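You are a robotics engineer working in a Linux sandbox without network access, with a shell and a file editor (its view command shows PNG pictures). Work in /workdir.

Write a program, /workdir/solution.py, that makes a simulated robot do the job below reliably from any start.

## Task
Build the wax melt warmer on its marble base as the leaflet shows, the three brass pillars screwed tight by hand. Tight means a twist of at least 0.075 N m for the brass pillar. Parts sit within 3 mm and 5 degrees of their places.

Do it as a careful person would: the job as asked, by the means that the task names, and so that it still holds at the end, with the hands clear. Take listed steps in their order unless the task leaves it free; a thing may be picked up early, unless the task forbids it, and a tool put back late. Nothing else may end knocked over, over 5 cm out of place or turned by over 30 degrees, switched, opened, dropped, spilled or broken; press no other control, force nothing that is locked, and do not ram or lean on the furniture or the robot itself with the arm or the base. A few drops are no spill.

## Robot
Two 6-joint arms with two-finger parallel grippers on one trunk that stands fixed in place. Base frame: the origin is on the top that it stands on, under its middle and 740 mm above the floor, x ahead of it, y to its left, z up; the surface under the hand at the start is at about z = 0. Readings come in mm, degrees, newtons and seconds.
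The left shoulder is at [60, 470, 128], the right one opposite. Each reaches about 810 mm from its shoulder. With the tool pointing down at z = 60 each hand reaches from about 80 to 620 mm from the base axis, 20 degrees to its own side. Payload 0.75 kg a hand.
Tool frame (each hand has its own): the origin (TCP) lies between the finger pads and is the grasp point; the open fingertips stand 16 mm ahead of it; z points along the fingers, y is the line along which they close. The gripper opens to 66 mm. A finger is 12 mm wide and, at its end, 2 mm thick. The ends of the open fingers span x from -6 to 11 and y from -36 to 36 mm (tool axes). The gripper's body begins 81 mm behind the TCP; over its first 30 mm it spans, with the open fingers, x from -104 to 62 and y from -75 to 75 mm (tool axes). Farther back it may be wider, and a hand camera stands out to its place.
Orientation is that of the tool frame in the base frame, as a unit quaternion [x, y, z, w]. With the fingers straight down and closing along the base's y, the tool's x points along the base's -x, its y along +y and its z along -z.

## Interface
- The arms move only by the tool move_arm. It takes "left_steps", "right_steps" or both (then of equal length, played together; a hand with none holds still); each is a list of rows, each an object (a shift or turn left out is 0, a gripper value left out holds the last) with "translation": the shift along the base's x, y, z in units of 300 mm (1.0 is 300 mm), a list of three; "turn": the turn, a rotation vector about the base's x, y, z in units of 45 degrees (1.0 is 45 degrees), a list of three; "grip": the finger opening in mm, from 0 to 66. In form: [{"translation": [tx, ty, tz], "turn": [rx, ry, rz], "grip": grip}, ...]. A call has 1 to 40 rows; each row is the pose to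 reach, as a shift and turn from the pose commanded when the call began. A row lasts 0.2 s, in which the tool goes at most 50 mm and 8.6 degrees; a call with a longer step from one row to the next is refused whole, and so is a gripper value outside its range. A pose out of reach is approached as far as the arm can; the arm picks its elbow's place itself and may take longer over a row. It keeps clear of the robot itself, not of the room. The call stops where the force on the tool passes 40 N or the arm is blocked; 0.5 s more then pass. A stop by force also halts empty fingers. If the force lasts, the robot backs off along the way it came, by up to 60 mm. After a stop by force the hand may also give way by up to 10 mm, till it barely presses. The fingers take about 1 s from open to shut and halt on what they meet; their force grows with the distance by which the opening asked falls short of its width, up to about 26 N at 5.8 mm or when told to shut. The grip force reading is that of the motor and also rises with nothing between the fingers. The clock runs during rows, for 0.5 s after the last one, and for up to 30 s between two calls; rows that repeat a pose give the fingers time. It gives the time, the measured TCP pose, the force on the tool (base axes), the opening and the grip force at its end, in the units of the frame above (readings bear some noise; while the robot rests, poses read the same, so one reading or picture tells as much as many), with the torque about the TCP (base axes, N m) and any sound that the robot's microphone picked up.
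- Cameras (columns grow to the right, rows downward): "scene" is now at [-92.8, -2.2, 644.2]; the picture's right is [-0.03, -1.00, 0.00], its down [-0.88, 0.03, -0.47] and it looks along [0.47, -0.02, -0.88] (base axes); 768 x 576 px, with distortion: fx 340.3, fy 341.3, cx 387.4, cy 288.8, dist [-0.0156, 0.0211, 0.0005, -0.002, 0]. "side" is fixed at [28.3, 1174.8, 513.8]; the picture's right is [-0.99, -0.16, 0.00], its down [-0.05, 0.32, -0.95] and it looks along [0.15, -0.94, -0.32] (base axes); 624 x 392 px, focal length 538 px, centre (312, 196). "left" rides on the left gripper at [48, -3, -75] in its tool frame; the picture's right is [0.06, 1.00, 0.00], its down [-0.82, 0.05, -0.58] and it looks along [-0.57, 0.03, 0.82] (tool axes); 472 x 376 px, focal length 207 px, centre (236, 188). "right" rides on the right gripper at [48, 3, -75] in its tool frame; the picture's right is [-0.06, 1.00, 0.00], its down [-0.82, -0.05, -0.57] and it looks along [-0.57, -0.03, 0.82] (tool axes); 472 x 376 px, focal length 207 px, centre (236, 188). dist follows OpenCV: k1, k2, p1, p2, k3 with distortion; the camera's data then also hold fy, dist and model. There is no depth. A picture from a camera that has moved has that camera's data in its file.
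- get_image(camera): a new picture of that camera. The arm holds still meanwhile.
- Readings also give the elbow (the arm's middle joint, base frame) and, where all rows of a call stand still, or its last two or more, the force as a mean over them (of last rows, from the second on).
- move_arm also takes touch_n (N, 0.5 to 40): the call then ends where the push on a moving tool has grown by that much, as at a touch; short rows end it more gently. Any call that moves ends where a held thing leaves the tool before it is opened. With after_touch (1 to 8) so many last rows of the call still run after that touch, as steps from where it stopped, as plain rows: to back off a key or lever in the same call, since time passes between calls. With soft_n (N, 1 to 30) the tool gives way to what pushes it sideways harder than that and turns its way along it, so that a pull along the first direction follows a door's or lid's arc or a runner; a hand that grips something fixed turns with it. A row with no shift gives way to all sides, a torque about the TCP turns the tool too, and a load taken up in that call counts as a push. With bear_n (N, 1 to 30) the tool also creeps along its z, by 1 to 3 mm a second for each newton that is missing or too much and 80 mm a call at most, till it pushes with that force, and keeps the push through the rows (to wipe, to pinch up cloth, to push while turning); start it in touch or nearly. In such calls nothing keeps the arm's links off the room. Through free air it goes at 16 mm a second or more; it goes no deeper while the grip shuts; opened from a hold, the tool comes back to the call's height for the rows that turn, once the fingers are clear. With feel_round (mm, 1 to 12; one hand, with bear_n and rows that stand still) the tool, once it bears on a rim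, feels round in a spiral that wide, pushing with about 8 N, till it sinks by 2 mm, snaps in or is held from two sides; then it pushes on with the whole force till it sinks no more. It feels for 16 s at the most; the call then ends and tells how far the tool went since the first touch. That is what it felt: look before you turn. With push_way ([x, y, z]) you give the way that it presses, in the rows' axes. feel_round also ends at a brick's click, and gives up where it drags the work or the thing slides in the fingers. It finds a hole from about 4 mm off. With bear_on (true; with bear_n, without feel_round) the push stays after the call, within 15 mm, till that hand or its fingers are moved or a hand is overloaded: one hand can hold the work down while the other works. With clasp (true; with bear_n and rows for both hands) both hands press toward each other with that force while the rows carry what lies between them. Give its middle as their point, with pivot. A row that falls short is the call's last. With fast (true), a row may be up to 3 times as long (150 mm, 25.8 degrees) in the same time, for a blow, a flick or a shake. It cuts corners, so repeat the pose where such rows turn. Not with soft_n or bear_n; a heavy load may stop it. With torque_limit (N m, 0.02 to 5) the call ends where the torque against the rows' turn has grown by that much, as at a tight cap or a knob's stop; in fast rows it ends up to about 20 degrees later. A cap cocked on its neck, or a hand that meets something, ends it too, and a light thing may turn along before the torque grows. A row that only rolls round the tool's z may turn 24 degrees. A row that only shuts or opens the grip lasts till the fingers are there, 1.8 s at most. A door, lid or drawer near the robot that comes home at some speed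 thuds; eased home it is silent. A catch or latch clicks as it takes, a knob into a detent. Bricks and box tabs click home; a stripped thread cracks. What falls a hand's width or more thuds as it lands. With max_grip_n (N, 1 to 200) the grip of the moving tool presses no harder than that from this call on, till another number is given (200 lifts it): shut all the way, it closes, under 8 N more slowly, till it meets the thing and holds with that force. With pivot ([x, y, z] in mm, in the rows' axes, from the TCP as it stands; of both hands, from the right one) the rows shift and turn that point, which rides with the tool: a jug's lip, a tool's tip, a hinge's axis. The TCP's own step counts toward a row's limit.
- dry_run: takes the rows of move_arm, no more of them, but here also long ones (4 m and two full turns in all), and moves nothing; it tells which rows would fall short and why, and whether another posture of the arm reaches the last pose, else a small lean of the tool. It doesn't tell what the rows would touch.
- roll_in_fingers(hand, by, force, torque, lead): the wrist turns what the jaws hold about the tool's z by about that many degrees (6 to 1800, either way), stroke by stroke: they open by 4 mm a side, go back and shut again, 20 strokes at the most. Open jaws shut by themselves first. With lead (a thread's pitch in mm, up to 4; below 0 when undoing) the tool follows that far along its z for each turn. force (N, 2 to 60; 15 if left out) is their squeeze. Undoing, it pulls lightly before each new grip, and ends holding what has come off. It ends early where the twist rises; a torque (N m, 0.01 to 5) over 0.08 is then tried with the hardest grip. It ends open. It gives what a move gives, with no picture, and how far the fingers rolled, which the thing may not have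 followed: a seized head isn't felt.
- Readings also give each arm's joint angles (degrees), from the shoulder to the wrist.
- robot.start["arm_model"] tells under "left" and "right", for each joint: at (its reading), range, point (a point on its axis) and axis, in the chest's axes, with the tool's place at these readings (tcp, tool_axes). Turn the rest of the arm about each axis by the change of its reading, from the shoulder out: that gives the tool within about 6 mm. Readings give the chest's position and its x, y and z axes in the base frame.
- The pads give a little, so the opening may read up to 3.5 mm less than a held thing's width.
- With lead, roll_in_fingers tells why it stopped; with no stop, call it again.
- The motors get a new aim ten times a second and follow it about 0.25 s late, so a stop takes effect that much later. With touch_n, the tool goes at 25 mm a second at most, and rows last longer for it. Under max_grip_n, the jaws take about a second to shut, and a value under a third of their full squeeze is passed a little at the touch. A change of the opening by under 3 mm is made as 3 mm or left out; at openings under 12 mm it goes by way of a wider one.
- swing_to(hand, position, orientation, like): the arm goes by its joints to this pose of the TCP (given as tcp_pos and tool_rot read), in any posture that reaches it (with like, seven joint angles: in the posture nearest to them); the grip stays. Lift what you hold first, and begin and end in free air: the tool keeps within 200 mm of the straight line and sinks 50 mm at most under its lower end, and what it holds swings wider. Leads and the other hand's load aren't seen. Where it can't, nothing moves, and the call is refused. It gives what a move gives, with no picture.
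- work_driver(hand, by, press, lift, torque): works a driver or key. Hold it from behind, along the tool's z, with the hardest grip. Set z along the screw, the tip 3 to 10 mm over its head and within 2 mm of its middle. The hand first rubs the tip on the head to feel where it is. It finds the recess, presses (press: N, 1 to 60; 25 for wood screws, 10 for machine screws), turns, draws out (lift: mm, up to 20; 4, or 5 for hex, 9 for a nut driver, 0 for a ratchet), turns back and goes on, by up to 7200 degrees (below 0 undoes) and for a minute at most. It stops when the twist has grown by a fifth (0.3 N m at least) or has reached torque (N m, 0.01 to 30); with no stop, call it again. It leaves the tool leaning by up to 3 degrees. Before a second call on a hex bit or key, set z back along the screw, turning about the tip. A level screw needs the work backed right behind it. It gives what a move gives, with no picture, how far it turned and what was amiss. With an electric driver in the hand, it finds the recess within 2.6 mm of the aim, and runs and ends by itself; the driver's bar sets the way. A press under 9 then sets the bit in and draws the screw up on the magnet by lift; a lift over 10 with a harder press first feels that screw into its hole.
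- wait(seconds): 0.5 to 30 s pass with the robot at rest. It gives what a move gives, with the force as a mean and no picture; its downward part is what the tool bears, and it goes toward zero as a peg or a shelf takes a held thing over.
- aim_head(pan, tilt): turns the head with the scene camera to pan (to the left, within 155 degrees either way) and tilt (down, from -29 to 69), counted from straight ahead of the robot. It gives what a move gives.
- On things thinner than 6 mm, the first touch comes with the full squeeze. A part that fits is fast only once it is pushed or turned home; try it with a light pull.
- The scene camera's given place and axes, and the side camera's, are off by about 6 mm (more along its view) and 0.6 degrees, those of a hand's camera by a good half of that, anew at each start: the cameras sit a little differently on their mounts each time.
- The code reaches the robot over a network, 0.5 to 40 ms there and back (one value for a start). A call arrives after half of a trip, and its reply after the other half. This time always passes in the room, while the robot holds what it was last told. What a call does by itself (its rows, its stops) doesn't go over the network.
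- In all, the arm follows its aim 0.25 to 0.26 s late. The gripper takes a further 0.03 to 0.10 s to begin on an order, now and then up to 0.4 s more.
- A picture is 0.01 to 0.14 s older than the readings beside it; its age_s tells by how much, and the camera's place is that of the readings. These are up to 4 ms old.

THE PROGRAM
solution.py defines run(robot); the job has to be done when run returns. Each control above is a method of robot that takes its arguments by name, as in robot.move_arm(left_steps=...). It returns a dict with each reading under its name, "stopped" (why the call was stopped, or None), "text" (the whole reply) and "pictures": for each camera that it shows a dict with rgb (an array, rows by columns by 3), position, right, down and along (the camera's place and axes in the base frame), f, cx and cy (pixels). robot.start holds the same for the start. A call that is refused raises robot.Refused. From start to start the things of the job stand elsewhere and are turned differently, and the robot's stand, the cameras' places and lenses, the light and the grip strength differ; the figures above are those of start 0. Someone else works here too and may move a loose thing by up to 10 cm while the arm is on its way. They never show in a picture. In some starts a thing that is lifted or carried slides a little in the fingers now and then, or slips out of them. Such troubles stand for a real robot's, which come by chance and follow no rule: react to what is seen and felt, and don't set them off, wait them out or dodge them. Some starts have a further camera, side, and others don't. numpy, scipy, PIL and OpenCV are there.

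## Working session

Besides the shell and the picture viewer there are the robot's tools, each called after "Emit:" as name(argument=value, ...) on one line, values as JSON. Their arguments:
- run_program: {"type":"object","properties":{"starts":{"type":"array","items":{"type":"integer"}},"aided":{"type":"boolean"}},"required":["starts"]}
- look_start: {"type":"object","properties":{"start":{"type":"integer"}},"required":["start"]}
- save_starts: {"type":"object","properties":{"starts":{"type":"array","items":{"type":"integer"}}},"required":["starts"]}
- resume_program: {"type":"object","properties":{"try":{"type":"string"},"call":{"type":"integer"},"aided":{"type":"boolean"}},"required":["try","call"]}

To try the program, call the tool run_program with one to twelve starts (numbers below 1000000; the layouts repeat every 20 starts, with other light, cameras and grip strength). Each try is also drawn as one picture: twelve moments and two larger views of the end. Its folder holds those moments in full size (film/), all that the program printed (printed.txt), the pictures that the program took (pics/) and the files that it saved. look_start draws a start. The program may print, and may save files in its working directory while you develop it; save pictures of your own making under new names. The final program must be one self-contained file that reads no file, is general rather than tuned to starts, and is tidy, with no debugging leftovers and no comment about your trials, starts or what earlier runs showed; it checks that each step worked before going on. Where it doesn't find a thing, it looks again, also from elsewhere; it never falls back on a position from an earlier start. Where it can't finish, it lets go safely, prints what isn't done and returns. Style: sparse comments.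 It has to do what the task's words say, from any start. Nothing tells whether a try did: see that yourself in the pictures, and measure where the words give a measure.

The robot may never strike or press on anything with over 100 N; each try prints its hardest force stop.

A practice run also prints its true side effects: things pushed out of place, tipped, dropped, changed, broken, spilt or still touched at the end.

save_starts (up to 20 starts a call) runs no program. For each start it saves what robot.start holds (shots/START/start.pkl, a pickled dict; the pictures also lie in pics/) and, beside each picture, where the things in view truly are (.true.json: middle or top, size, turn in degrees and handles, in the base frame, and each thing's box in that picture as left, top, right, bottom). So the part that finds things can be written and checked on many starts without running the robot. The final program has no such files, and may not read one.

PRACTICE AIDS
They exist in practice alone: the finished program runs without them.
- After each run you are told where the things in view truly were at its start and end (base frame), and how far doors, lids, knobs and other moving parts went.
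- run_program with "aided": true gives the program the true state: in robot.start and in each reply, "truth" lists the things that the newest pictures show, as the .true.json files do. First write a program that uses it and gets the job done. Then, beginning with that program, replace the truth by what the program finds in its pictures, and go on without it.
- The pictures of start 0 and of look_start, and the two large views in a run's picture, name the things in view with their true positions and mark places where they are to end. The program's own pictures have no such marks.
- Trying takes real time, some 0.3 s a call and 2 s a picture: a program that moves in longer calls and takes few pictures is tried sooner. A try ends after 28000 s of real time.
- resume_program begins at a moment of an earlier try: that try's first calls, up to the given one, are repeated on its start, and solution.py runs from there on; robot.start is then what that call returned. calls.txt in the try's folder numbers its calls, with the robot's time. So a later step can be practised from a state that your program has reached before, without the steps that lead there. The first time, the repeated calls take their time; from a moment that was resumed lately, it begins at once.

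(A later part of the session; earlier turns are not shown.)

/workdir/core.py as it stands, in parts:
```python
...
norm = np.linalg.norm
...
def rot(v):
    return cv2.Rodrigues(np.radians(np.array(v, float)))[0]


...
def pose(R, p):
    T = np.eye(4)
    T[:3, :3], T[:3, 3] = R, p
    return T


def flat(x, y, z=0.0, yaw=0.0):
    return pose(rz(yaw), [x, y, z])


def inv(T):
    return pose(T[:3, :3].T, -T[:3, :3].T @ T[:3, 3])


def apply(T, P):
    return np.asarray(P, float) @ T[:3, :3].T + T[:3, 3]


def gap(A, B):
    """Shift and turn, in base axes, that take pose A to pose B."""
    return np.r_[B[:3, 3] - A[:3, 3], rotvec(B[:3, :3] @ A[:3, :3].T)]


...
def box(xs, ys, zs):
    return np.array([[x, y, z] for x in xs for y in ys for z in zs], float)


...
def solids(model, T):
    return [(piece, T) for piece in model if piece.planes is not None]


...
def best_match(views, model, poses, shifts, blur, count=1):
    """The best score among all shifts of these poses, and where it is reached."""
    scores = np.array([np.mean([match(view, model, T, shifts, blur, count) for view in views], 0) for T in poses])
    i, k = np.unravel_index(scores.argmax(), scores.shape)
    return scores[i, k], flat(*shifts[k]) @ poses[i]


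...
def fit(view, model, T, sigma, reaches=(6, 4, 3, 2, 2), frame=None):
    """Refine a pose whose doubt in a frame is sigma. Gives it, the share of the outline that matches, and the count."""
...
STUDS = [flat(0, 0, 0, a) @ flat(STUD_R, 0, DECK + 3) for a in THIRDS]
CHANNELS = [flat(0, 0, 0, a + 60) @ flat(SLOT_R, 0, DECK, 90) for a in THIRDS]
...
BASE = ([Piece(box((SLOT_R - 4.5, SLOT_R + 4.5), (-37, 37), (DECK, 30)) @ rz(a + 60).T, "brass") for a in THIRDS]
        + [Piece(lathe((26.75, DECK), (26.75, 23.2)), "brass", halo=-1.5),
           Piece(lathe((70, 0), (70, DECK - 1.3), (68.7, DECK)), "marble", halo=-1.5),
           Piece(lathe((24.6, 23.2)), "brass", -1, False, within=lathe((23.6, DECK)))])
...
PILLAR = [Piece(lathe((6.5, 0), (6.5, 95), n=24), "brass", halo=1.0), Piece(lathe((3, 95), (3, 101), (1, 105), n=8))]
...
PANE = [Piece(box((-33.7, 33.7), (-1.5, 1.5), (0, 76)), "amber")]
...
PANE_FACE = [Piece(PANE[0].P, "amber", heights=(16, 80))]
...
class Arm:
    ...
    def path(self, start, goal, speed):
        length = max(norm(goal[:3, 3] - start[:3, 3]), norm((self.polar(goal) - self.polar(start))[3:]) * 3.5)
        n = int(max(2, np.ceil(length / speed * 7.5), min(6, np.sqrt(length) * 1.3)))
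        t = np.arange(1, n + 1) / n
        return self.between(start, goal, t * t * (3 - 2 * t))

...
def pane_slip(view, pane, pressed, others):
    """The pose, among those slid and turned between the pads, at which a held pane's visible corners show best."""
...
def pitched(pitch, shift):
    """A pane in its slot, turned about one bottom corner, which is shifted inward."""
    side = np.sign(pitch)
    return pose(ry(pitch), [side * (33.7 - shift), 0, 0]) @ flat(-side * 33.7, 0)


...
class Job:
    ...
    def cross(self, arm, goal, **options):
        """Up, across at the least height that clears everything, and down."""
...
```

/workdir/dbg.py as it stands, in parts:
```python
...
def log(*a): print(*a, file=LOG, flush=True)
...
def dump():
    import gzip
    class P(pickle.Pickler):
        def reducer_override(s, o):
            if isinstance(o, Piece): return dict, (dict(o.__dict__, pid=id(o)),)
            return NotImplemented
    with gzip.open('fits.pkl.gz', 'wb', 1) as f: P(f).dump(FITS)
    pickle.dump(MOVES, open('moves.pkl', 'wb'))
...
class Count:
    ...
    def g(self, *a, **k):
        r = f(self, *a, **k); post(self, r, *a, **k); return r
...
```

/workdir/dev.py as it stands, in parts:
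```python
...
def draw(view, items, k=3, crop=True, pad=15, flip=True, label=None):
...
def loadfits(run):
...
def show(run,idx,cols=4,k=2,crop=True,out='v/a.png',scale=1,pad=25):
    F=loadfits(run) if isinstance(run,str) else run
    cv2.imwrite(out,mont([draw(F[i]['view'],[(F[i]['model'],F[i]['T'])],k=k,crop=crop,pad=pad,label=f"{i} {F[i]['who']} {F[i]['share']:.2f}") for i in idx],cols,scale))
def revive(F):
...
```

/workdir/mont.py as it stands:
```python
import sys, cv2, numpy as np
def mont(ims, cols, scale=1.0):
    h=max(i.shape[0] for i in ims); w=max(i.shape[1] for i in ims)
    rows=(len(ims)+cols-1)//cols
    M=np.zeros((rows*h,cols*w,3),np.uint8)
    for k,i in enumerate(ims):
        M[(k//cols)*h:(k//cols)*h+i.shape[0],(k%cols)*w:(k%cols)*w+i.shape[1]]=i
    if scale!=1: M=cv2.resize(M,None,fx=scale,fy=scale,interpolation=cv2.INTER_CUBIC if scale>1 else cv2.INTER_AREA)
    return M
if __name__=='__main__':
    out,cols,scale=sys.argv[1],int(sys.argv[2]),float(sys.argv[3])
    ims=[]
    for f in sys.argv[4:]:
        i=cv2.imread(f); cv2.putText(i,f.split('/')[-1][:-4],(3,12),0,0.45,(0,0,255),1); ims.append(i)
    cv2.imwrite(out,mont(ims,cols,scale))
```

View /workdir/v/a.png

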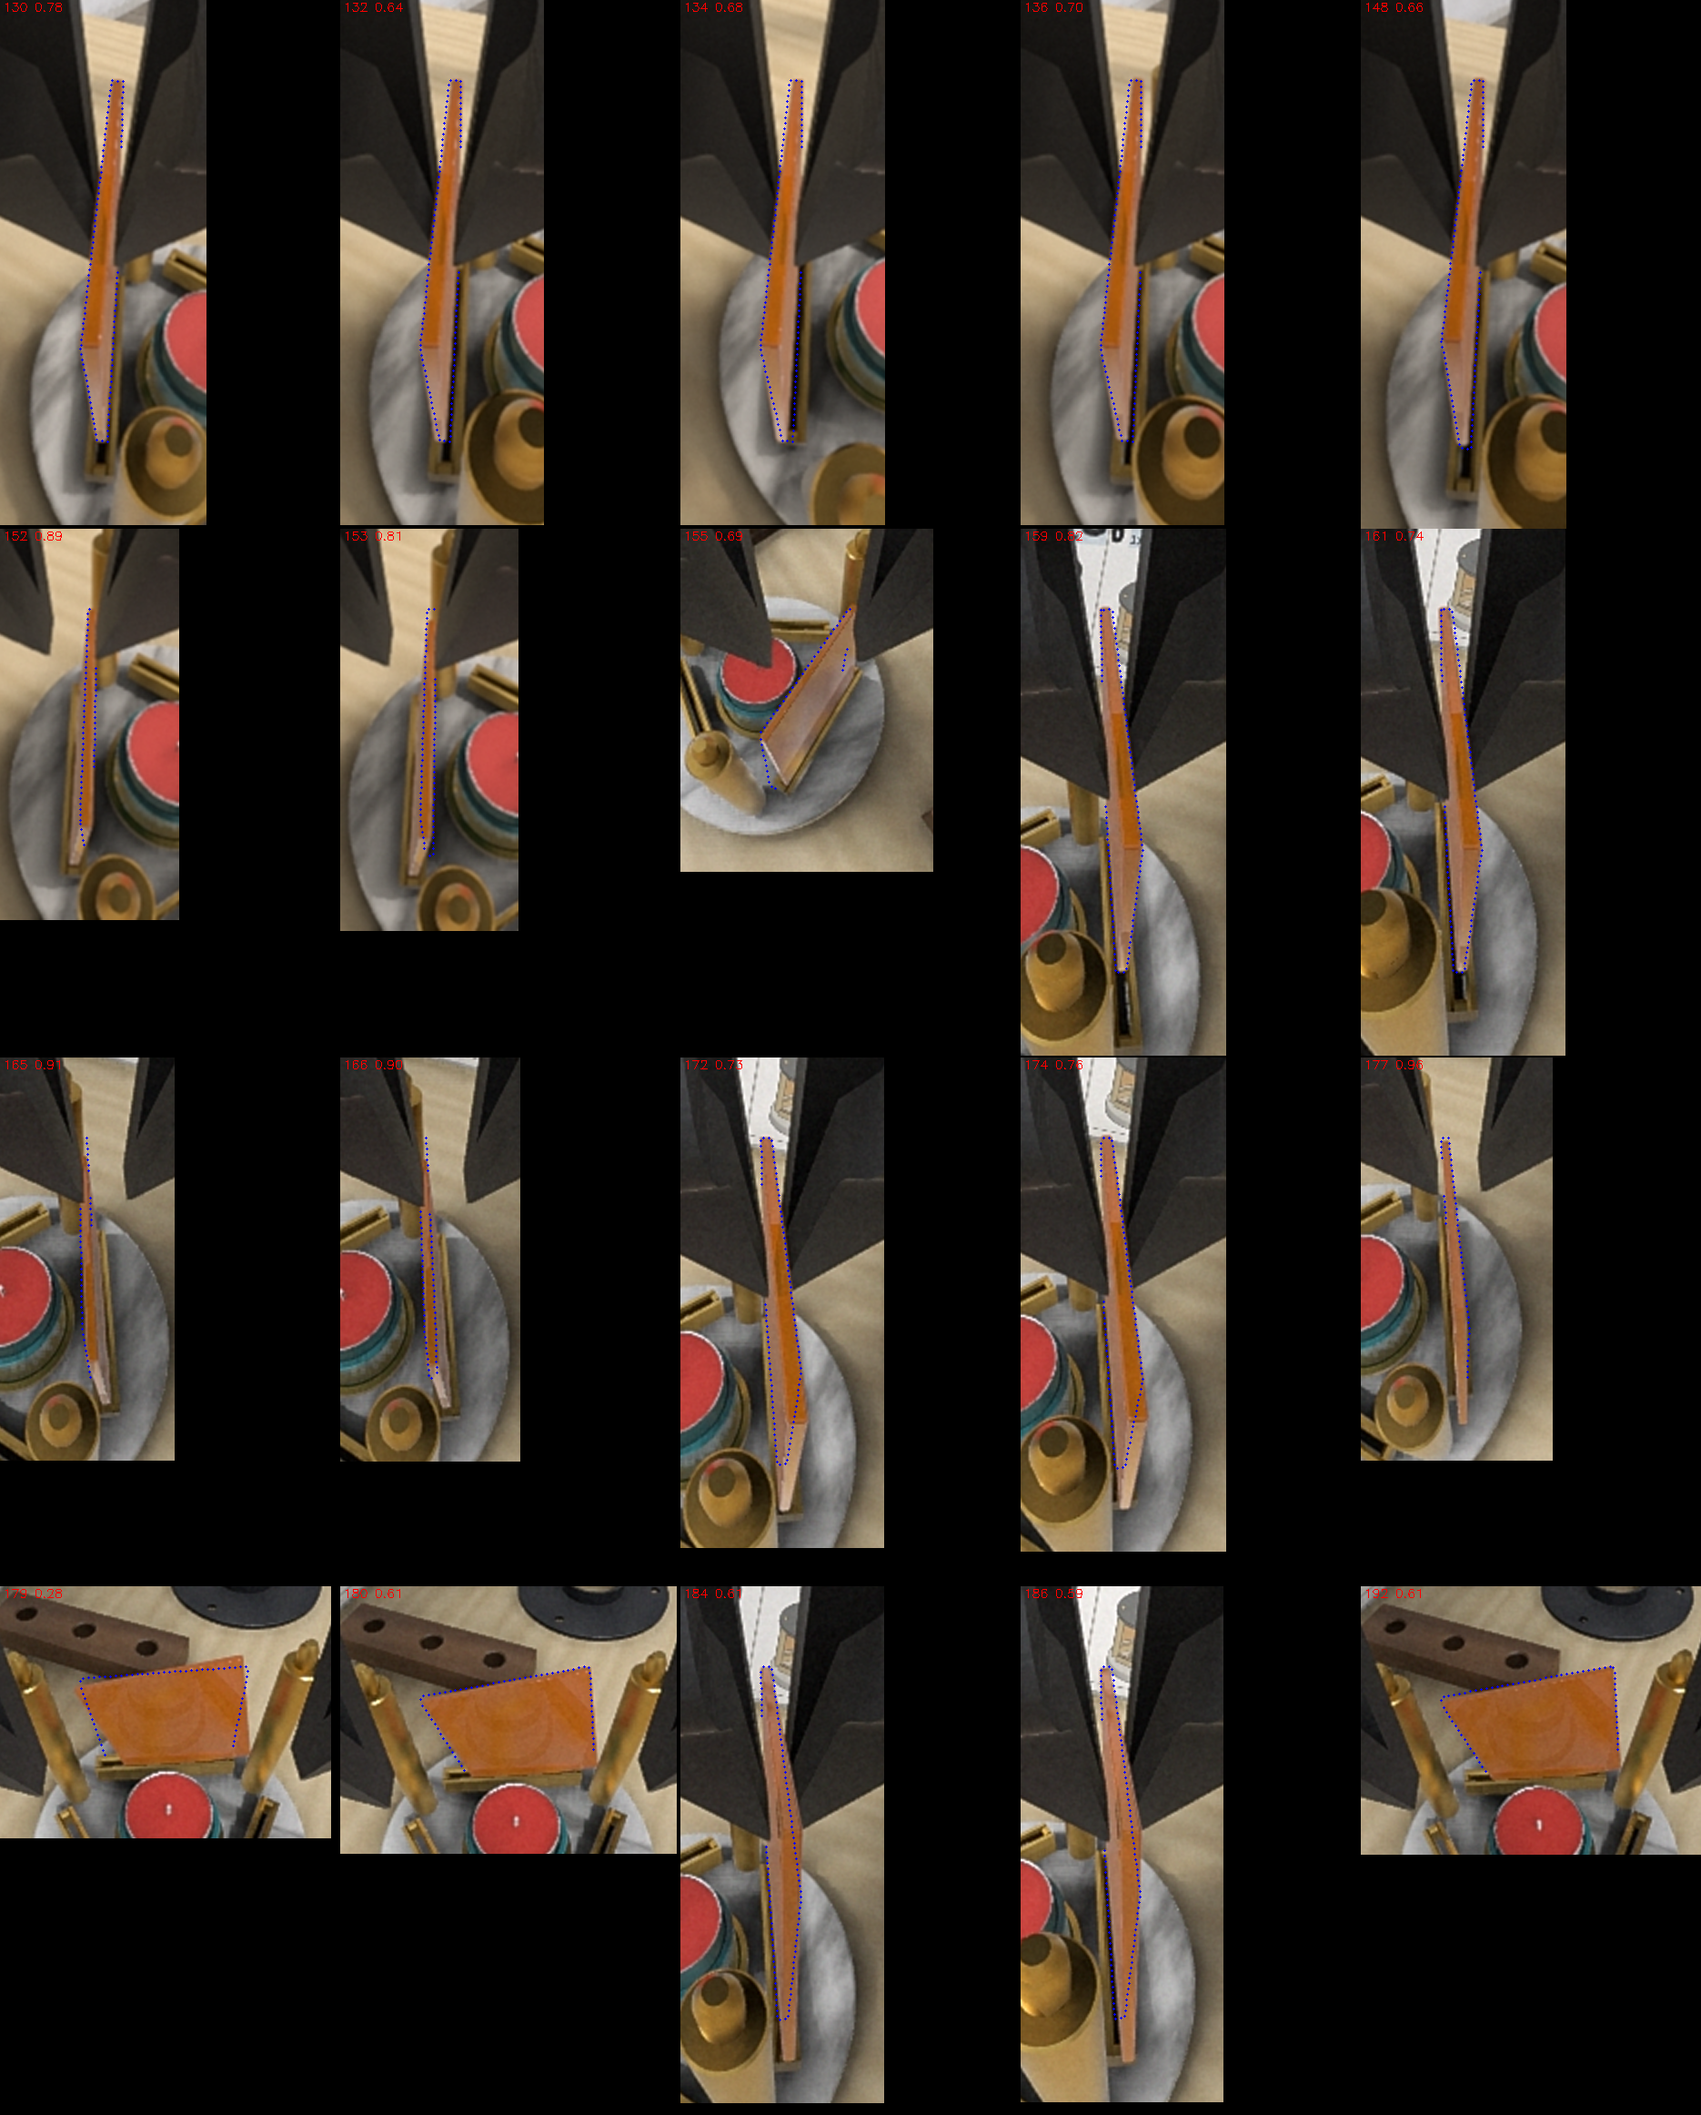

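```bash
cd /workdir && cat > t71.py <<'E'
from dev import *
F=loadfits('041_start5')
for i in (151,152,153,155,164,165,166,168,177,179,180,189,192,204):
    b=max(j for j in range(i) if F[j]['name']=='marble base'); B=F[b]['T']
    seat=min(CHANNELS,key=lambda s:norm(gap(B@s,F[i]['T'])[:2])); m=flat(0,0,38)
    L=inv(B@seat@m)@F[i]['T']@m
    if L[0,0]<0: L=L@flat(0,0,0,180)
    print(i,gap(np.eye(4),L),F[i]['share'])
show(F,[151,152,155,164,165,168,172,184,196,208],cols=5,k=3,pad=40)
E
python3 t71.py
```

```text
151 [ 0.26  2.16 -0.15 -2.53  0.05 -2.39] 0.4457831325301205
152 [-3.57  5.16 -3.76  0.58  3.32  0.02] 0.8923076923076924
153 [-5.94  5.28 -0.29  0.8   2.46  0.37] 0.8125
155 [-1.75  6.01 -3.54 -0.1   4.42  0.84] 0.6888888888888889
164 [ 0.01  2.11 -0.06 -2.14  0.1   2.42] 0.425
165 [ 9.3   4.48 -0.48 -0.9  -2.06 -1.06] 0.9130434782608695
166 [ 9.03  4.75  1.73 -0.3  -3.02 -0.2 ] 0.8985507246376812
168 [ 9.35  4.41 -0.48 -0.82 -2.03 -0.88] 0.6
177 [ 1.57 -0.65  0.01 -0.34  1.31  0.97] 0.9642857142857143
179 [-1.65 -2.    1.15 -0.    2.    0.  ] 0.2820719641608161
180 [-4.13  0.    5.73 -0.   11.    0.  ] 0.6099219689002404
189 [ 1.84 -0.95 -0.14 -0.3   1.61  1.19] 0.9375
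192 [-4.13 -0.    5.73  0.   11.   -0.  ] 0.6127883434295655
204 [-6.38 -2.    4.32  0.    8.   -0.  ] 0.3040891549526117
```

View /workdir/v/a.png

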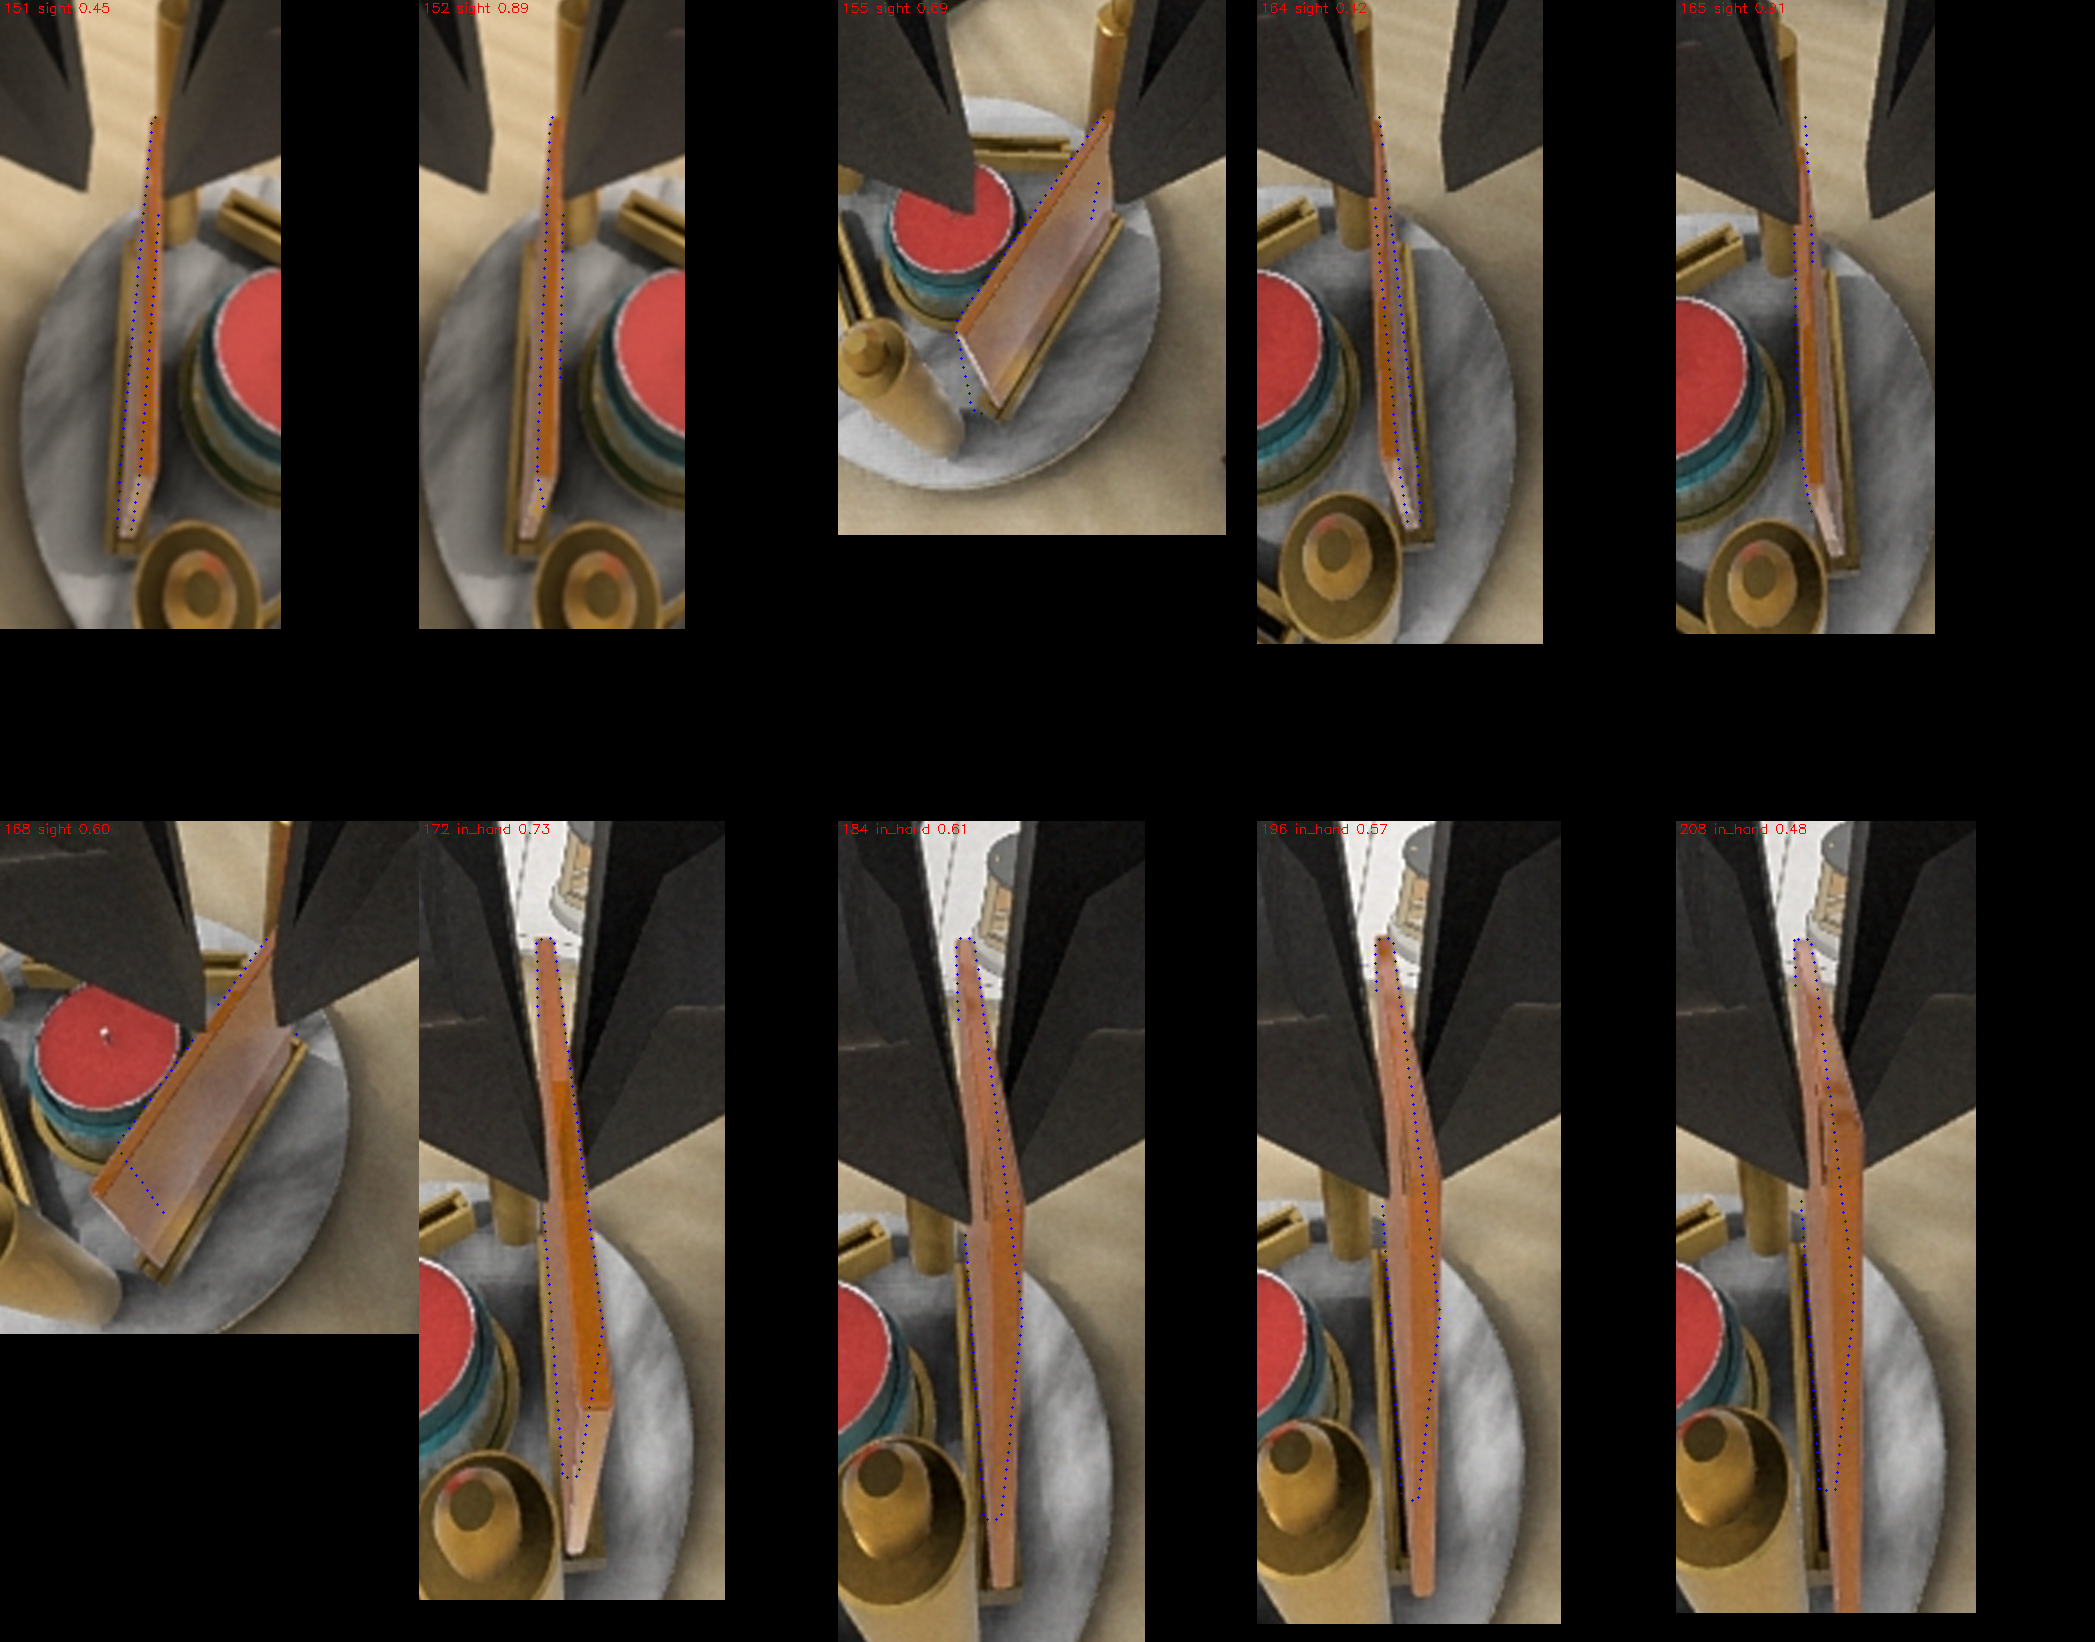

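```bash
cd /workdir && for r in runs/029_* runs/030_* runs/037_*; do echo $(basename $r) $(tail -1 $r/printed.txt | tr ' ' '\n' | grep -c '^pan$') $(grep -c SQUARED $r/log.txt) $(grep -c "pane does not" $r/log.txt) $(grep -c "seated False amber" $r/log.txt); done | column -c 200; grep -l SQUARED runs/*/log.txt; ls runs/037_start55 runs/037_start55/film | head -60
```

```text
runs/034_start49/log.txt
runs/035_start49/log.txt
runs/041_start5/log.txt
runs/037_start55:
calls.txt
ck_1.pkl
ck_10.pkl
ck_11.pkl
ck_2.pkl
ck_3.pkl
ck_4.pkl
ck_5.pkl
ck_6.pkl
ck_7.pkl
ck_8.pkl
ck_9.pkl
film
film.png
fits.pkl.gz
log.txt
moves.pkl
pics
printed.txt
solution.py

runs/037_start55/film:
00_0s.png
01_43s.png
02_81s.png
03_117s.png
04_157s.png
05_198s.png
06_275s.png
07_345s.png
08_475s.png
09_647s.png
10_690s.png
11_765s.pngbash: column: command not found
```

```bash
cd /workdir && for r in runs/029_* runs/030_* runs/037_*; do echo $(basename $r):$(tail -1 $r/printed.txt | tr ' ' '\n' | grep -c '^pan$'),$(grep -c "pane does not" $r/log.txt); done | xargs; grep -v "^left\|^right\|^chest\|^head\|^time\|^stops" runs/035_start49/log.txt | grep -B12 -A14 SQUARED | cut -c1-150 | head -80
```

```text
029_start10:4,0 029_start11:4,0 029_start13:3,0 029_start14:4,0 029_start15:3,0 029_start16:3,0 029_start17:3,0 029_start19:3,0 029_start34:4,0 029_start40:4,0 029_start41:3,0 029_start42:3,0 030_start43:3,0 030_start44:3,0 030_start45:0,0 030_start46:3,0 030_start47:3,0 030_start48:3,0 030_start49:3,0 030_start50:3,0 030_start51:4,0 030_start52:5,0 030_start53:3,0 030_start54:5,0 037_start55:3,0 037_start56:3,0 037_start57:3,0 037_start58:4,0 037_start59:3,0 037_start60:4,0 037_start61:3,0 037_start62:3,0 037_start63:3,0 037_start64:3,0 037_start65:3,0 037_start66:3,0
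      fit0 seated sight marble base 0.82 437 [-0.   0.1 -1.4 -0.3 -0.7 -0. ]
      fit1 seated sight amber pane 0.76 37 [-1.1 -1.1  0.7  1.9 -0.7 -1.6]
      fit2 plumb sight marble base 0.86 441 [-0.4 -0.1  0.7 -0.3 -0.5 -0.3]
 seated False amber pane 0.66 [  9.3  13.1   1.8  14.8 -12.    0.2]
False False [ 6.8  5.1  6.4  5.5 -9.5  0. ]
      fit5 track sight marble base 0.88 478 [-0.3 -0.8 -0.4 -0.1 -0.3 -0.2]
      fit6 track sight marble base 0.88 478 [-0.3 -0.8 -0.4 -0.1 -0.3 -0.2]
      fit7 track sight marble base 0.88 478 [-0.3 -0.8 -0.4 -0.1 -0.3 -0.2]
  SQUARED t571 c299 f8 [ 0.8  0.   2.9 -0.3  2.1  0.1] [-0.5, 1.3, 12.5]
 pick t571 c299 f8 r amber pane tilt 14 open 2.1 [ 0.8  0.   2.9 -0.3  2.1  0.1]
      fit8 in_hand refit amber pane 0.92 126 [ 0.   0.1 -0.   0.3  0.   0.1]
  SLID t578 c301 f9 amber pane [-0.6  0.1 -3.5  0.3  0.   0.1]
      fit9 track sight marble base 0.85 438 [-0.6 -0.2 -0.5  0.1 -0.4 -0.1]
      fit10 in_hand refit amber pane 0.94 127 [ 0.  -0.3 -0.   0.2  0.  -0. ]
  SLID t580 c303 f11 amber pane [-1.4 -0.3  1.3  0.2 -4.5 -0. ]
      fit11 track sight marble base 0.84 442 [-0.  -0.3 -0.4 -0.1 -0.3  0. ]
   down (0, 0) -3 [ 0.2  0.1  0.4  0.  -0.2  0.1] [0.0, 1.9, 6.0]
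 place t590 c306 f12 amber pane
      fit12 seated sight marble base 0.87 486 [ 0.5  0.7 -0.4 -0.3 -0.3  0.1]
      fit13 seated sight amber pane 1.00 63 [ 0.5 -0.4 -0.5  0.7  1.2  0.3]
      fit14 plumb sight marble base 0.92 477 [ 0.7  0.4  0.8 -0.3 -0.5 -0.1]
 seated True amber pane 0.39 [-1.4 -0.1 -0.   0.   0.   0. ]
      fit17 track sight pane stand 0.91 246 [ 0.2  1.  -2.3  0.3 -0.3 -0.1]
```

```bash
cd /workdir && python3 - <<'E'
from dev import *
F=loadfits('041_start5')
ims=[draw(F[i]['view'],[],k=2,crop=False,label=str(i)) for i in (127,)]+[draw(F[i]['view'],[(F[i]['model'],F[i]['T'])],k=5,crop=True,pad=25,label=str(i))[-800:] for i in (132,134,136,142,144)]
cv2.imwrite('v/a.png',mont(ims[:1],1,1)); cv2.imwrite('v/b.png',mont(ims[1:],5,1))
E
```

```text
(no output)
```

View /workdir/v/a.png

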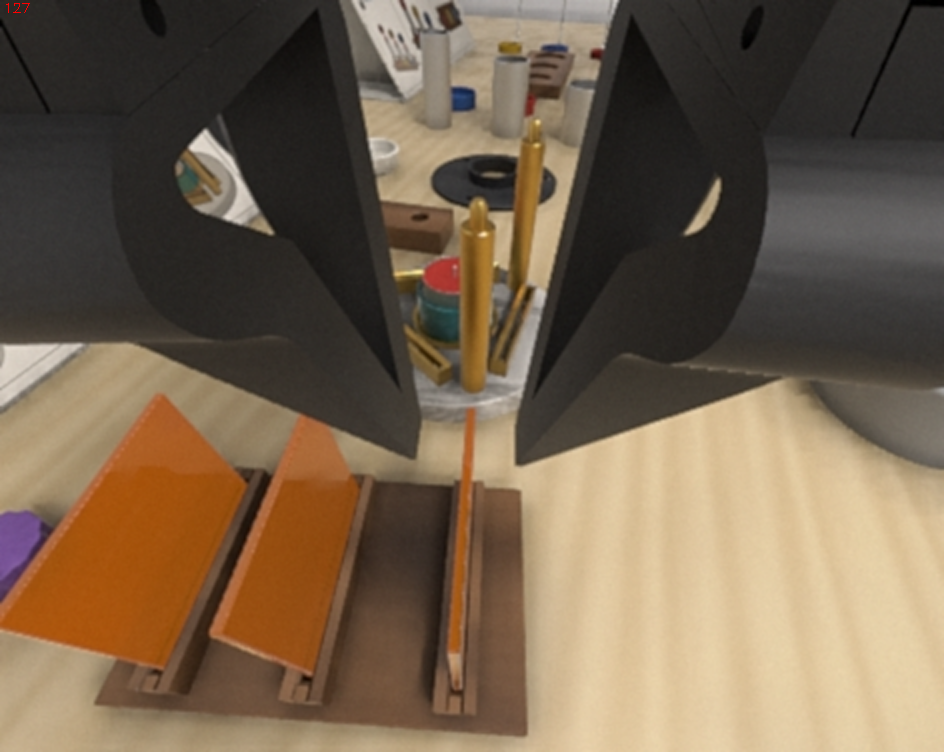

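View /workdir/v/b.png

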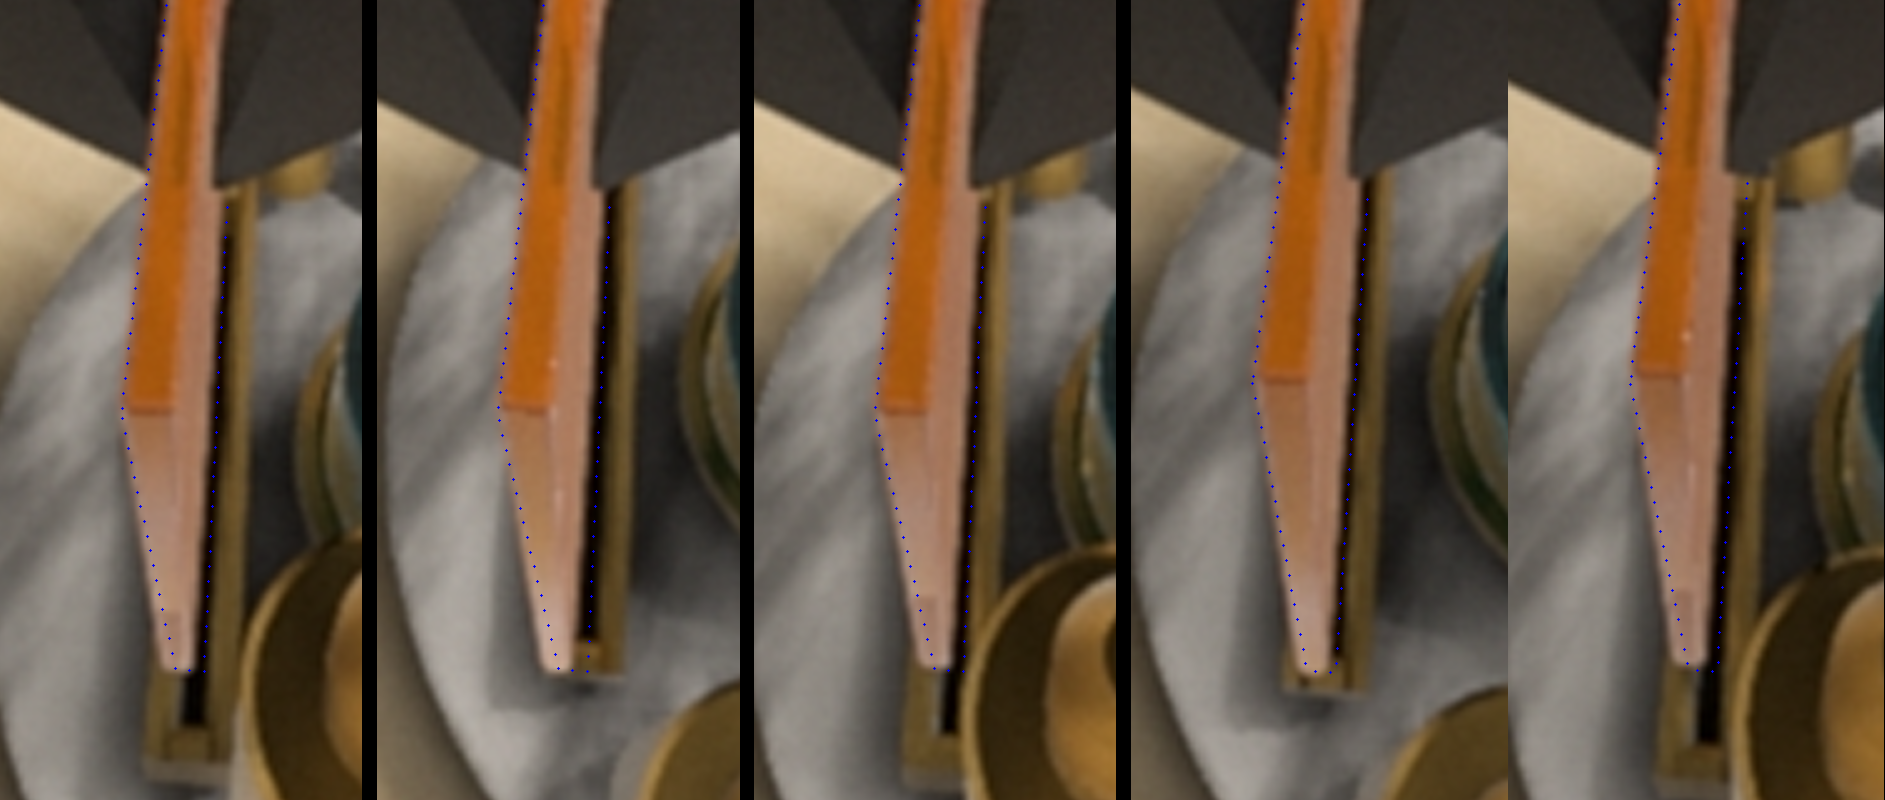

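```bash
cd /workdir && cat > t72.py <<'E'
from dev import *
import os
out=[]
for d in sorted(glob.glob('runs/029_*')+glob.glob('runs/030_*')+glob.glob('runs/037_*')+glob.glob('runs/041_*')):
    r=os.path.basename(d); F=loadfits(r+'/'[:0] if True else r) if False else None
    import gzip
    F=pickle.load(gzip.open(d+'/fits.pkl.gz'))
    for i,e in enumerate(F):
        if (e['who']=='in_hand' and 'pane' in e['name']) or e['who']=='plumb' or (e['by']=='seated' and 'pane' in e['name']):
            e['run'],e['i']=r,i
            b=[f for f in F[:i] if f['name']=='marble base'][-1]; e['base']=b['T']
            e['solids']=e['solids'][:2] if e['who']!='sight' else e['solids']
            out.append(e)
pickle.dump(out,open('panes.pkl','wb')); print(len(out))
E
python3 t72.py; ls -la panes.pkl
```

```text
529
-rw-r--r-- 1 agent agent 250188642 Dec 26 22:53 panes.pkl
```

```bash
cd /workdir && cat > t73.py <<'E'
from dev import *
import core
P=revive(pickle.load(open('panes.pkl','rb')))
H=[e for e in P if e['who']=='in_hand' and not (e['run']=='041_start5' and e['i']>170)]
def lateral(e,T):
    L=inv(e['frame'])@T
    return apply(L,[[0,0,0],[0,0,62]])[:,1].tolist()+[(apply(L,[[33,0,0]])[0,1]-apply(L,[[-33,0,0]])[0,1])/2*np.sign(L[0,0])]
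def nominal(e):
    L=inv(e['frame'])@e['T0']; L=L.copy()
    x=L[:3,0]*[1,0,1]; x/=norm(x); z=L[:3,2]*[1,0,1]; z-=x*(x@z); z/=norm(z)
    return e['frame']@pose(np.c_[x,np.cross(z,x),z],L[:3,3]*[1,0,1])
def amber(v,w,c,lg):
    x=cv2.GaussianBlur(v.rgb.astype(np.float32),(0,0),0.6); y=x.mean(2)+c
    v.maps={('amber',0.0):(x@np.float32(w)/y+np.log(y)*lg)}
if __name__=='__main__':
    A=np.array([lateral(e,e['T']) for e in H]); print('as run',A.mean(0),A.std(0),abs(A).max(0))
    runs=np.array([e['run']+('l' if apply(inv(e['frame']),e['cam'][:3,3])[1]<0 else 'r') for e in H])
    for w,c,lg in (((1,-1.6,.6),12,.1),((1,-1.6,.6),12,.2),((1.4,-2.24,.84),60,.1),((1.4,-2.24,.84),60,.25),((2,-3.2,1.2),130,.1),((2,-3.2,1.2),130,.3),((10,-16,6),1000,0)):
        A=[];S=[]
        for e in H:
            amber(e['view'],w,c,lg)
            T,s,n=fit(e['view'],PANE,nominal(e),[0.1,0.5,0.1,0.4,0.1,0.4],(12,8,5,3,2,2),e['frame'])
            A.append(lateral(e,T));S.append(s)
        A=np.array(A); D=A.copy()
        for r in set(runs): D[runs==r]-=np.median(A[runs==r],0)
        sg=np.array([1 if r[-1]=='l' else -1 for r in runs])[:,None]
        print(w,c,lg,'mean',(A*sg).mean(0),'sd',A.std(0),'within',D.std(0),abs(D).max(0),'share %.2f'%np.mean(S), A[runs=='041_start5l'][:,0])
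E
python3 t73.py
```

```text
as run [-0.15 -0.03 -0.08] [0.45 0.21 0.16] [1.85 0.68 0.48]
(1, -1.6, 0.6) 12 0.1 mean [-0.31 -0.08 -0.09] sd [0.37 0.2  0.13] within [0.24 0.14 0.08] [0.98 0.53 0.38] share 0.87 [-0.49 -1.26 -1.51 -0.99 -0.69 -0.85 -1.18 -0.02 -0.48 -0.71]
(1, -1.6, 0.6) 12 0.2 mean [-0.23 -0.04 -0.13] sd [0.25 0.19 0.15] within [0.16 0.14 0.09] [0.67 0.55 0.44] share 0.89 [-0.24 -0.73 -0.07 -0.74 -0.46 -0.55 -0.83 -0.44 -0.52 -0.41]
(1.4, -2.24, 0.84) 60 0.1 mean [-0.26 -0.08 -0.09] sd [0.29 0.17 0.11] within [0.17 0.11 0.07] [0.78 0.53 0.3 ] share 0.92 [-0.36 -0.82 -0.86 -0.67 -0.57 -0.67 -0.96 -0.45 -0.6  -0.51]
(1.4, -2.24, 0.84) 60 0.25 mean [-0.19 -0.04 -0.13] sd [0.2  0.16 0.14] within [0.12 0.1  0.07] [0.37 0.54 0.26] share 0.94 [-0.08 -0.39 -0.46 -0.48 -0.31 -0.3  -0.54 -0.54 -0.32 -0.23]
(2, -3.2, 1.2) 130 0.1 mean [-0.23 -0.08 -0.09] sd [0.25 0.16 0.1 ] within [0.14 0.09 0.06] [0.79 0.53 0.27] share 0.95 [-0.26 -0.33 -0.51 -0.41 -0.49 -0.57 -0.79 -0.45 -0.42 -0.39]
(2, -3.2, 1.2) 130 0.3 mean [-0.17 -0.04 -0.13] sd [0.18 0.15 0.12] within [0.1  0.08 0.06] [0.32 0.49 0.2 ] share 0.96 [-0.05 -0.23 -0.35 -0.32 -0.25 -0.25 -0.4  -0.48 -0.3  -0.2 ]
(10, -16, 6) 1000 0 mean [-0.21 -0.08 -0.08] sd [0.24 0.15 0.08] within [0.13 0.06 0.03] [0.9  0.43 0.19] share 0.97 [-0.22 -0.14 -0.26 -0.25 -0.33 -0.34 -0.53 -0.35 -0.26 -0.26]
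```

```bash
cd /workdir && cat > t74.py <<'E'
from t73 import *
Q=[e for e in P if e['who']=='plumb'][::2]
def riding(p,depth=12): return pitched(p,68.1-depth/np.tan(np.radians(abs(p))))
def judge(v,seat):
    leans=[pose(rot([a,0,0]),[0,0,0]) for a in (-5,-2.5,0,2.5,5)]
    sh=box(*[np.arange(-1.5,1.6,0.75)]*2,[0])@seat[:3,:3].T
    s=best_match([v],PANE_FACE,[seat@L for L in leans],sh,1.0)
    r=best_match([v],PANE_FACE,[seat@L@riding(a*sg) for L in leans for a in np.arange(10.5,19,0.5) for sg in (1,-1)],sh,1.0)
    return s,r
for w,c,lg in (((1,-1.6,.6),12,.1),((2,-3.2,1.2),130,.3),((2,-3.2,1.2),130,.1)):
    print(w,c,lg); rows=[]
    for e in Q:
        amber(e['view'],w,c,lg); t=time.time(); s,r=judge(e['view'],e['T0'])
        none=judge(e['view'],e['T0']@flat(0,45))
        m=flat(0,0,38); g=gap(m,inv(e['T0'])@max(s,r,key=score_of)[1]@m)
        if e['run']=='041_start5': print(e['i'],'%.2f %.2f'%(s[0],r[0]),g)
        else: rows.append((s[0],r[0],s[0]-r[0],max(none[0][0],none[1][0]),g[3],g[1]))
    R=np.array(rows); print(len(R),'min',R.min(0),'mean',R.mean(0),'max',R.max(0),time.time()-t)
E
python3 t74.py
```

```text
(1, -1.6, 0.6) 12 0.1
179 0.23 0.62 [-4.95  0.75  6.39 -0.   12.5  -0.  ]
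191 0.25 0.61 [-4.51  0.75  6.18  0.   12.    0.  ]
203 0.13 0.61 [-11.86   0.75   7.23   0.    14.5   -0.  ]
215 0.12 0.61 [-11.86   0.75   7.23  -0.    14.5    0.  ]
227 0.21 0.62 [-7.46  0.75  6.61  0.   13.    0.  ]
239 0.21 0.62 [-7.46  0.75  6.61  0.   13.   -0.  ]
251 0.15 0.61 [-9.81  0.75  6.82 -0.   13.5  -0.  ]
263 0.12 0.61 [-11.28   0.75   7.02   0.    14.     0.  ]
275 0.09 0.59 [-13.08   0.75   7.43   0.    15.    -0.  ]
287 0.09 0.53 [-15.97   0.75   7.82   0.    16.    -0.  ]
44 min [ 0.57  0.28  0.18  0.   -2.5  -2.41] mean [ 0.63  0.33  0.3   0.16  0.63 -0.21] max [0.67 0.42 0.36 0.33 5.   0.91] 0.21447134017944336
(2, -3.2, 1.2) 130 0.3
179 0.22 0.63 [-4.95  0.75  6.39 -0.   12.5  -0.  ]
191 0.24 0.62 [-4.51  0.75  6.18  0.   12.    0.  ]
203 0.12 0.61 [-11.86   0.75   7.23   0.    14.5   -0.  ]
215 0.12 0.62 [-11.86   0.75   7.23  -0.    14.5    0.  ]
227 0.21 0.62 [-7.46  0.75  6.61  0.   13.    0.  ]
239 0.21 0.63 [-7.46  0.75  6.61  0.   13.   -0.  ]
251 0.15 0.62 [-10.53   0.75   7.02  -0.    14.    -0.  ]
263 0.11 0.61 [-11.28   0.75   7.02   0.    14.     0.  ]
275 0.09 0.59 [-13.83   0.75   7.43   0.    15.    -0.  ]
287 0.10 0.53 [-15.97   0.75   7.82   0.    16.    -0.  ]
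44 min [ 0.52  0.26  0.17  0.01 -2.5  -2.41] mean [ 0.6   0.3   0.3   0.16  0.51 -0.19] max [0.66 0.41 0.36 0.32 2.5  1.5 ] 0.22607040405273438
(2, -3.2, 1.2) 130 0.1
179 0.23 0.63 [-4.95  0.75  6.39 -0.   12.5  -0.  ]
191 0.24 0.62 [-4.51  0.75  6.18  0.   12.    0.  ]
203 0.12 0.62 [-11.86   0.75   7.23   0.    14.5   -0.  ]
215 0.12 0.62 [-11.86   0.75   7.23  -0.    14.5    0.  ]
227 0.21 0.63 [-7.46  0.75  6.61  0.   13.    0.  ]
239 0.21 0.63 [-7.46  0.75  6.61  0.   13.   -0.  ]
251 0.14 0.62 [-10.53   0.75   7.02  -0.    14.    -0.  ]
263 0.11 0.61 [-11.28   0.75   7.02   0.    14.     0.  ]
275 0.09 0.60 [-13.83   0.75   7.43   0.    15.    -0.  ]
287 0.09 0.54 [-15.97   0.75   7.82   0.    16.    -0.  ]
44 min [ 0.54  0.26  0.19  0.   -2.5  -2.41] mean [ 0.63  0.32  0.31  0.15  0.51 -0.2 ] max [0.69 0.44 0.37 0.31 2.5  0.75] 0.2224574089050293
```

```bash
cd /workdir && cat > t75.py <<'E'
from t73 import *
G=[]
for k,e in enumerate(H):
    first=k==0 or H[k-1]['run']!=e['run'] or e['i']-H[k-1]['i']>4
    if first: G.append([])
    G[-1].append(e)
class Pn: pass
def go(e,local,pressed):
    p=Pn(); p.local=local; tool=e['frame']@flat(0,0,-8); p.T=tool@local
    others=solids(BASE,e['base'])+[s for S in STUDS for s in solids(PILLAR,e['base']@S@flat(0,0,-3))]
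    return inv(tool)@pane_slip(e['view'],p,pressed,others)
for w,c,lg in (((1,-1.6,.6),12,.1),((2,-3.2,1.2),130,.3),((2,-3.2,1.2),130,.1)):
  for flatten in (0,1):
    if not flatten and c!=12: continue
    rows=[]
    for g in G[::2]:
        e=g[0]; tool=e['frame']@flat(0,0,-8); L=inv(tool)@(nominal(e) if flatten else e['T'])
        for e in g[1:2]:
            amber(e['view'],w,c,lg)
            rows.append(np.r_[[gap(np.eye(4),inv(L)@go(e,L,pr))[[0,2,4]] for pr in (False,True)]].ravel())
    R=np.array(rows); print(w,c,lg,flatten,len(R),'\n mean',R.mean(0),'sd',R.std(0),'p90',np.percentile(abs(R),90,axis=0),'max',abs(R).max(0))
E
python3 t75.py
```

```text
(1, -1.6, 0.6) 12 0.1 0 61 
 mean [ 0.03  0.    0.07 -0.23 -0.01  0.28] sd [0.38 0.8  0.45 0.51 0.75 0.95] p90 [0.51 1.   0.5  0.96 0.54 1.  ] max [0.99 3.98 3.   1.44 3.97 4.  ]
(1, -1.6, 0.6) 12 0.1 1 61 
 mean [ 0.   -0.04  0.02 -0.27 -0.09  0.28] sd [0.47 0.81 0.2  0.54 0.71 0.61] p90 [0.53 1.   0.5  0.97 0.54 1.  ] max [2.   3.98 0.5  1.44 3.48 3.  ]
(2, -3.2, 1.2) 130 0.3 1 61 
 mean [-0.03 -0.14  0.1  -0.34 -0.16  0.57] sd [0.54 0.79 0.25 0.5  0.79 0.78] p90 [0.95 1.   0.5  0.95 1.   1.5 ] max [2.   3.5  0.5  1.42 3.97 3.  ]
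(2, -3.2, 1.2) 130 0.1 1 61 
 mean [-0.07 -0.14  0.08 -0.38 -0.19  0.42] sd [0.56 0.78 0.29 0.59 0.79 0.69] p90 [0.95 1.   0.5  1.02 1.   1.  ] max [2.   3.5  1.   1.85 3.97 3.  ]
```

```bash
cd /workdir && grep -h "another grasp" runs/029_*/log.txt runs/03*/log.txt runs/041*/log.txt | sed 's/.*the //; s/needs.*//' | sort | uniq -c; for f in $(grep -l "pane needs another" runs/029_*/log.txt runs/03*/log.txt runs/041*/log.txt); do echo $f $(grep -B6 "pane needs another" $f | grep "seated sight" | head -1); done; grep -h "seated.*pane stand" runs/*/log.txt | wc -l
```

```text
      8 amber pane 
      1 teal holder 
runs/029_start11/log.txt fit129 seated sight marble base 0.86 484 [-0.2 -0.9 0.1 -0.3 -0.2 0. ]
runs/029_start14/log.txt fit145 seated sight marble base 0.86 508 [ 1. -0.4 0.4 -0.3 -0.4 0.2]
runs/029_start34/log.txt fit115 seated sight marble base 0.85 508 [ 0.6 -0.8 0.9 -0.1 0.1 -0. ]
runs/029_start40/log.txt fit117 seated sight marble base 0.82 467 [ 0.2 -1. -0.7 -0.2 -0.3 0.1]
runs/030_start51/log.txt fit129 seated sight marble base 0.88 491 [ 0.4 -0.7 -0.3 -0.3 -0.5 0. ]
runs/030_start54/log.txt fit118 seated sight marble base 0.91 542 [ 0.8 -0.4 1.2 -0.3 -0.4 0. ]
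runs/037_start58/log.txt fit123 seated sight marble base 0.84 483 [-0.3 -0.6 0.3 0.2 -0.2 -0.1]
runs/037_start60/log.txt fit119 seated sight marble base 0.89 486 [-0.2 -1.1 -0.1 -0.4 -0.3 0. ]
0
```

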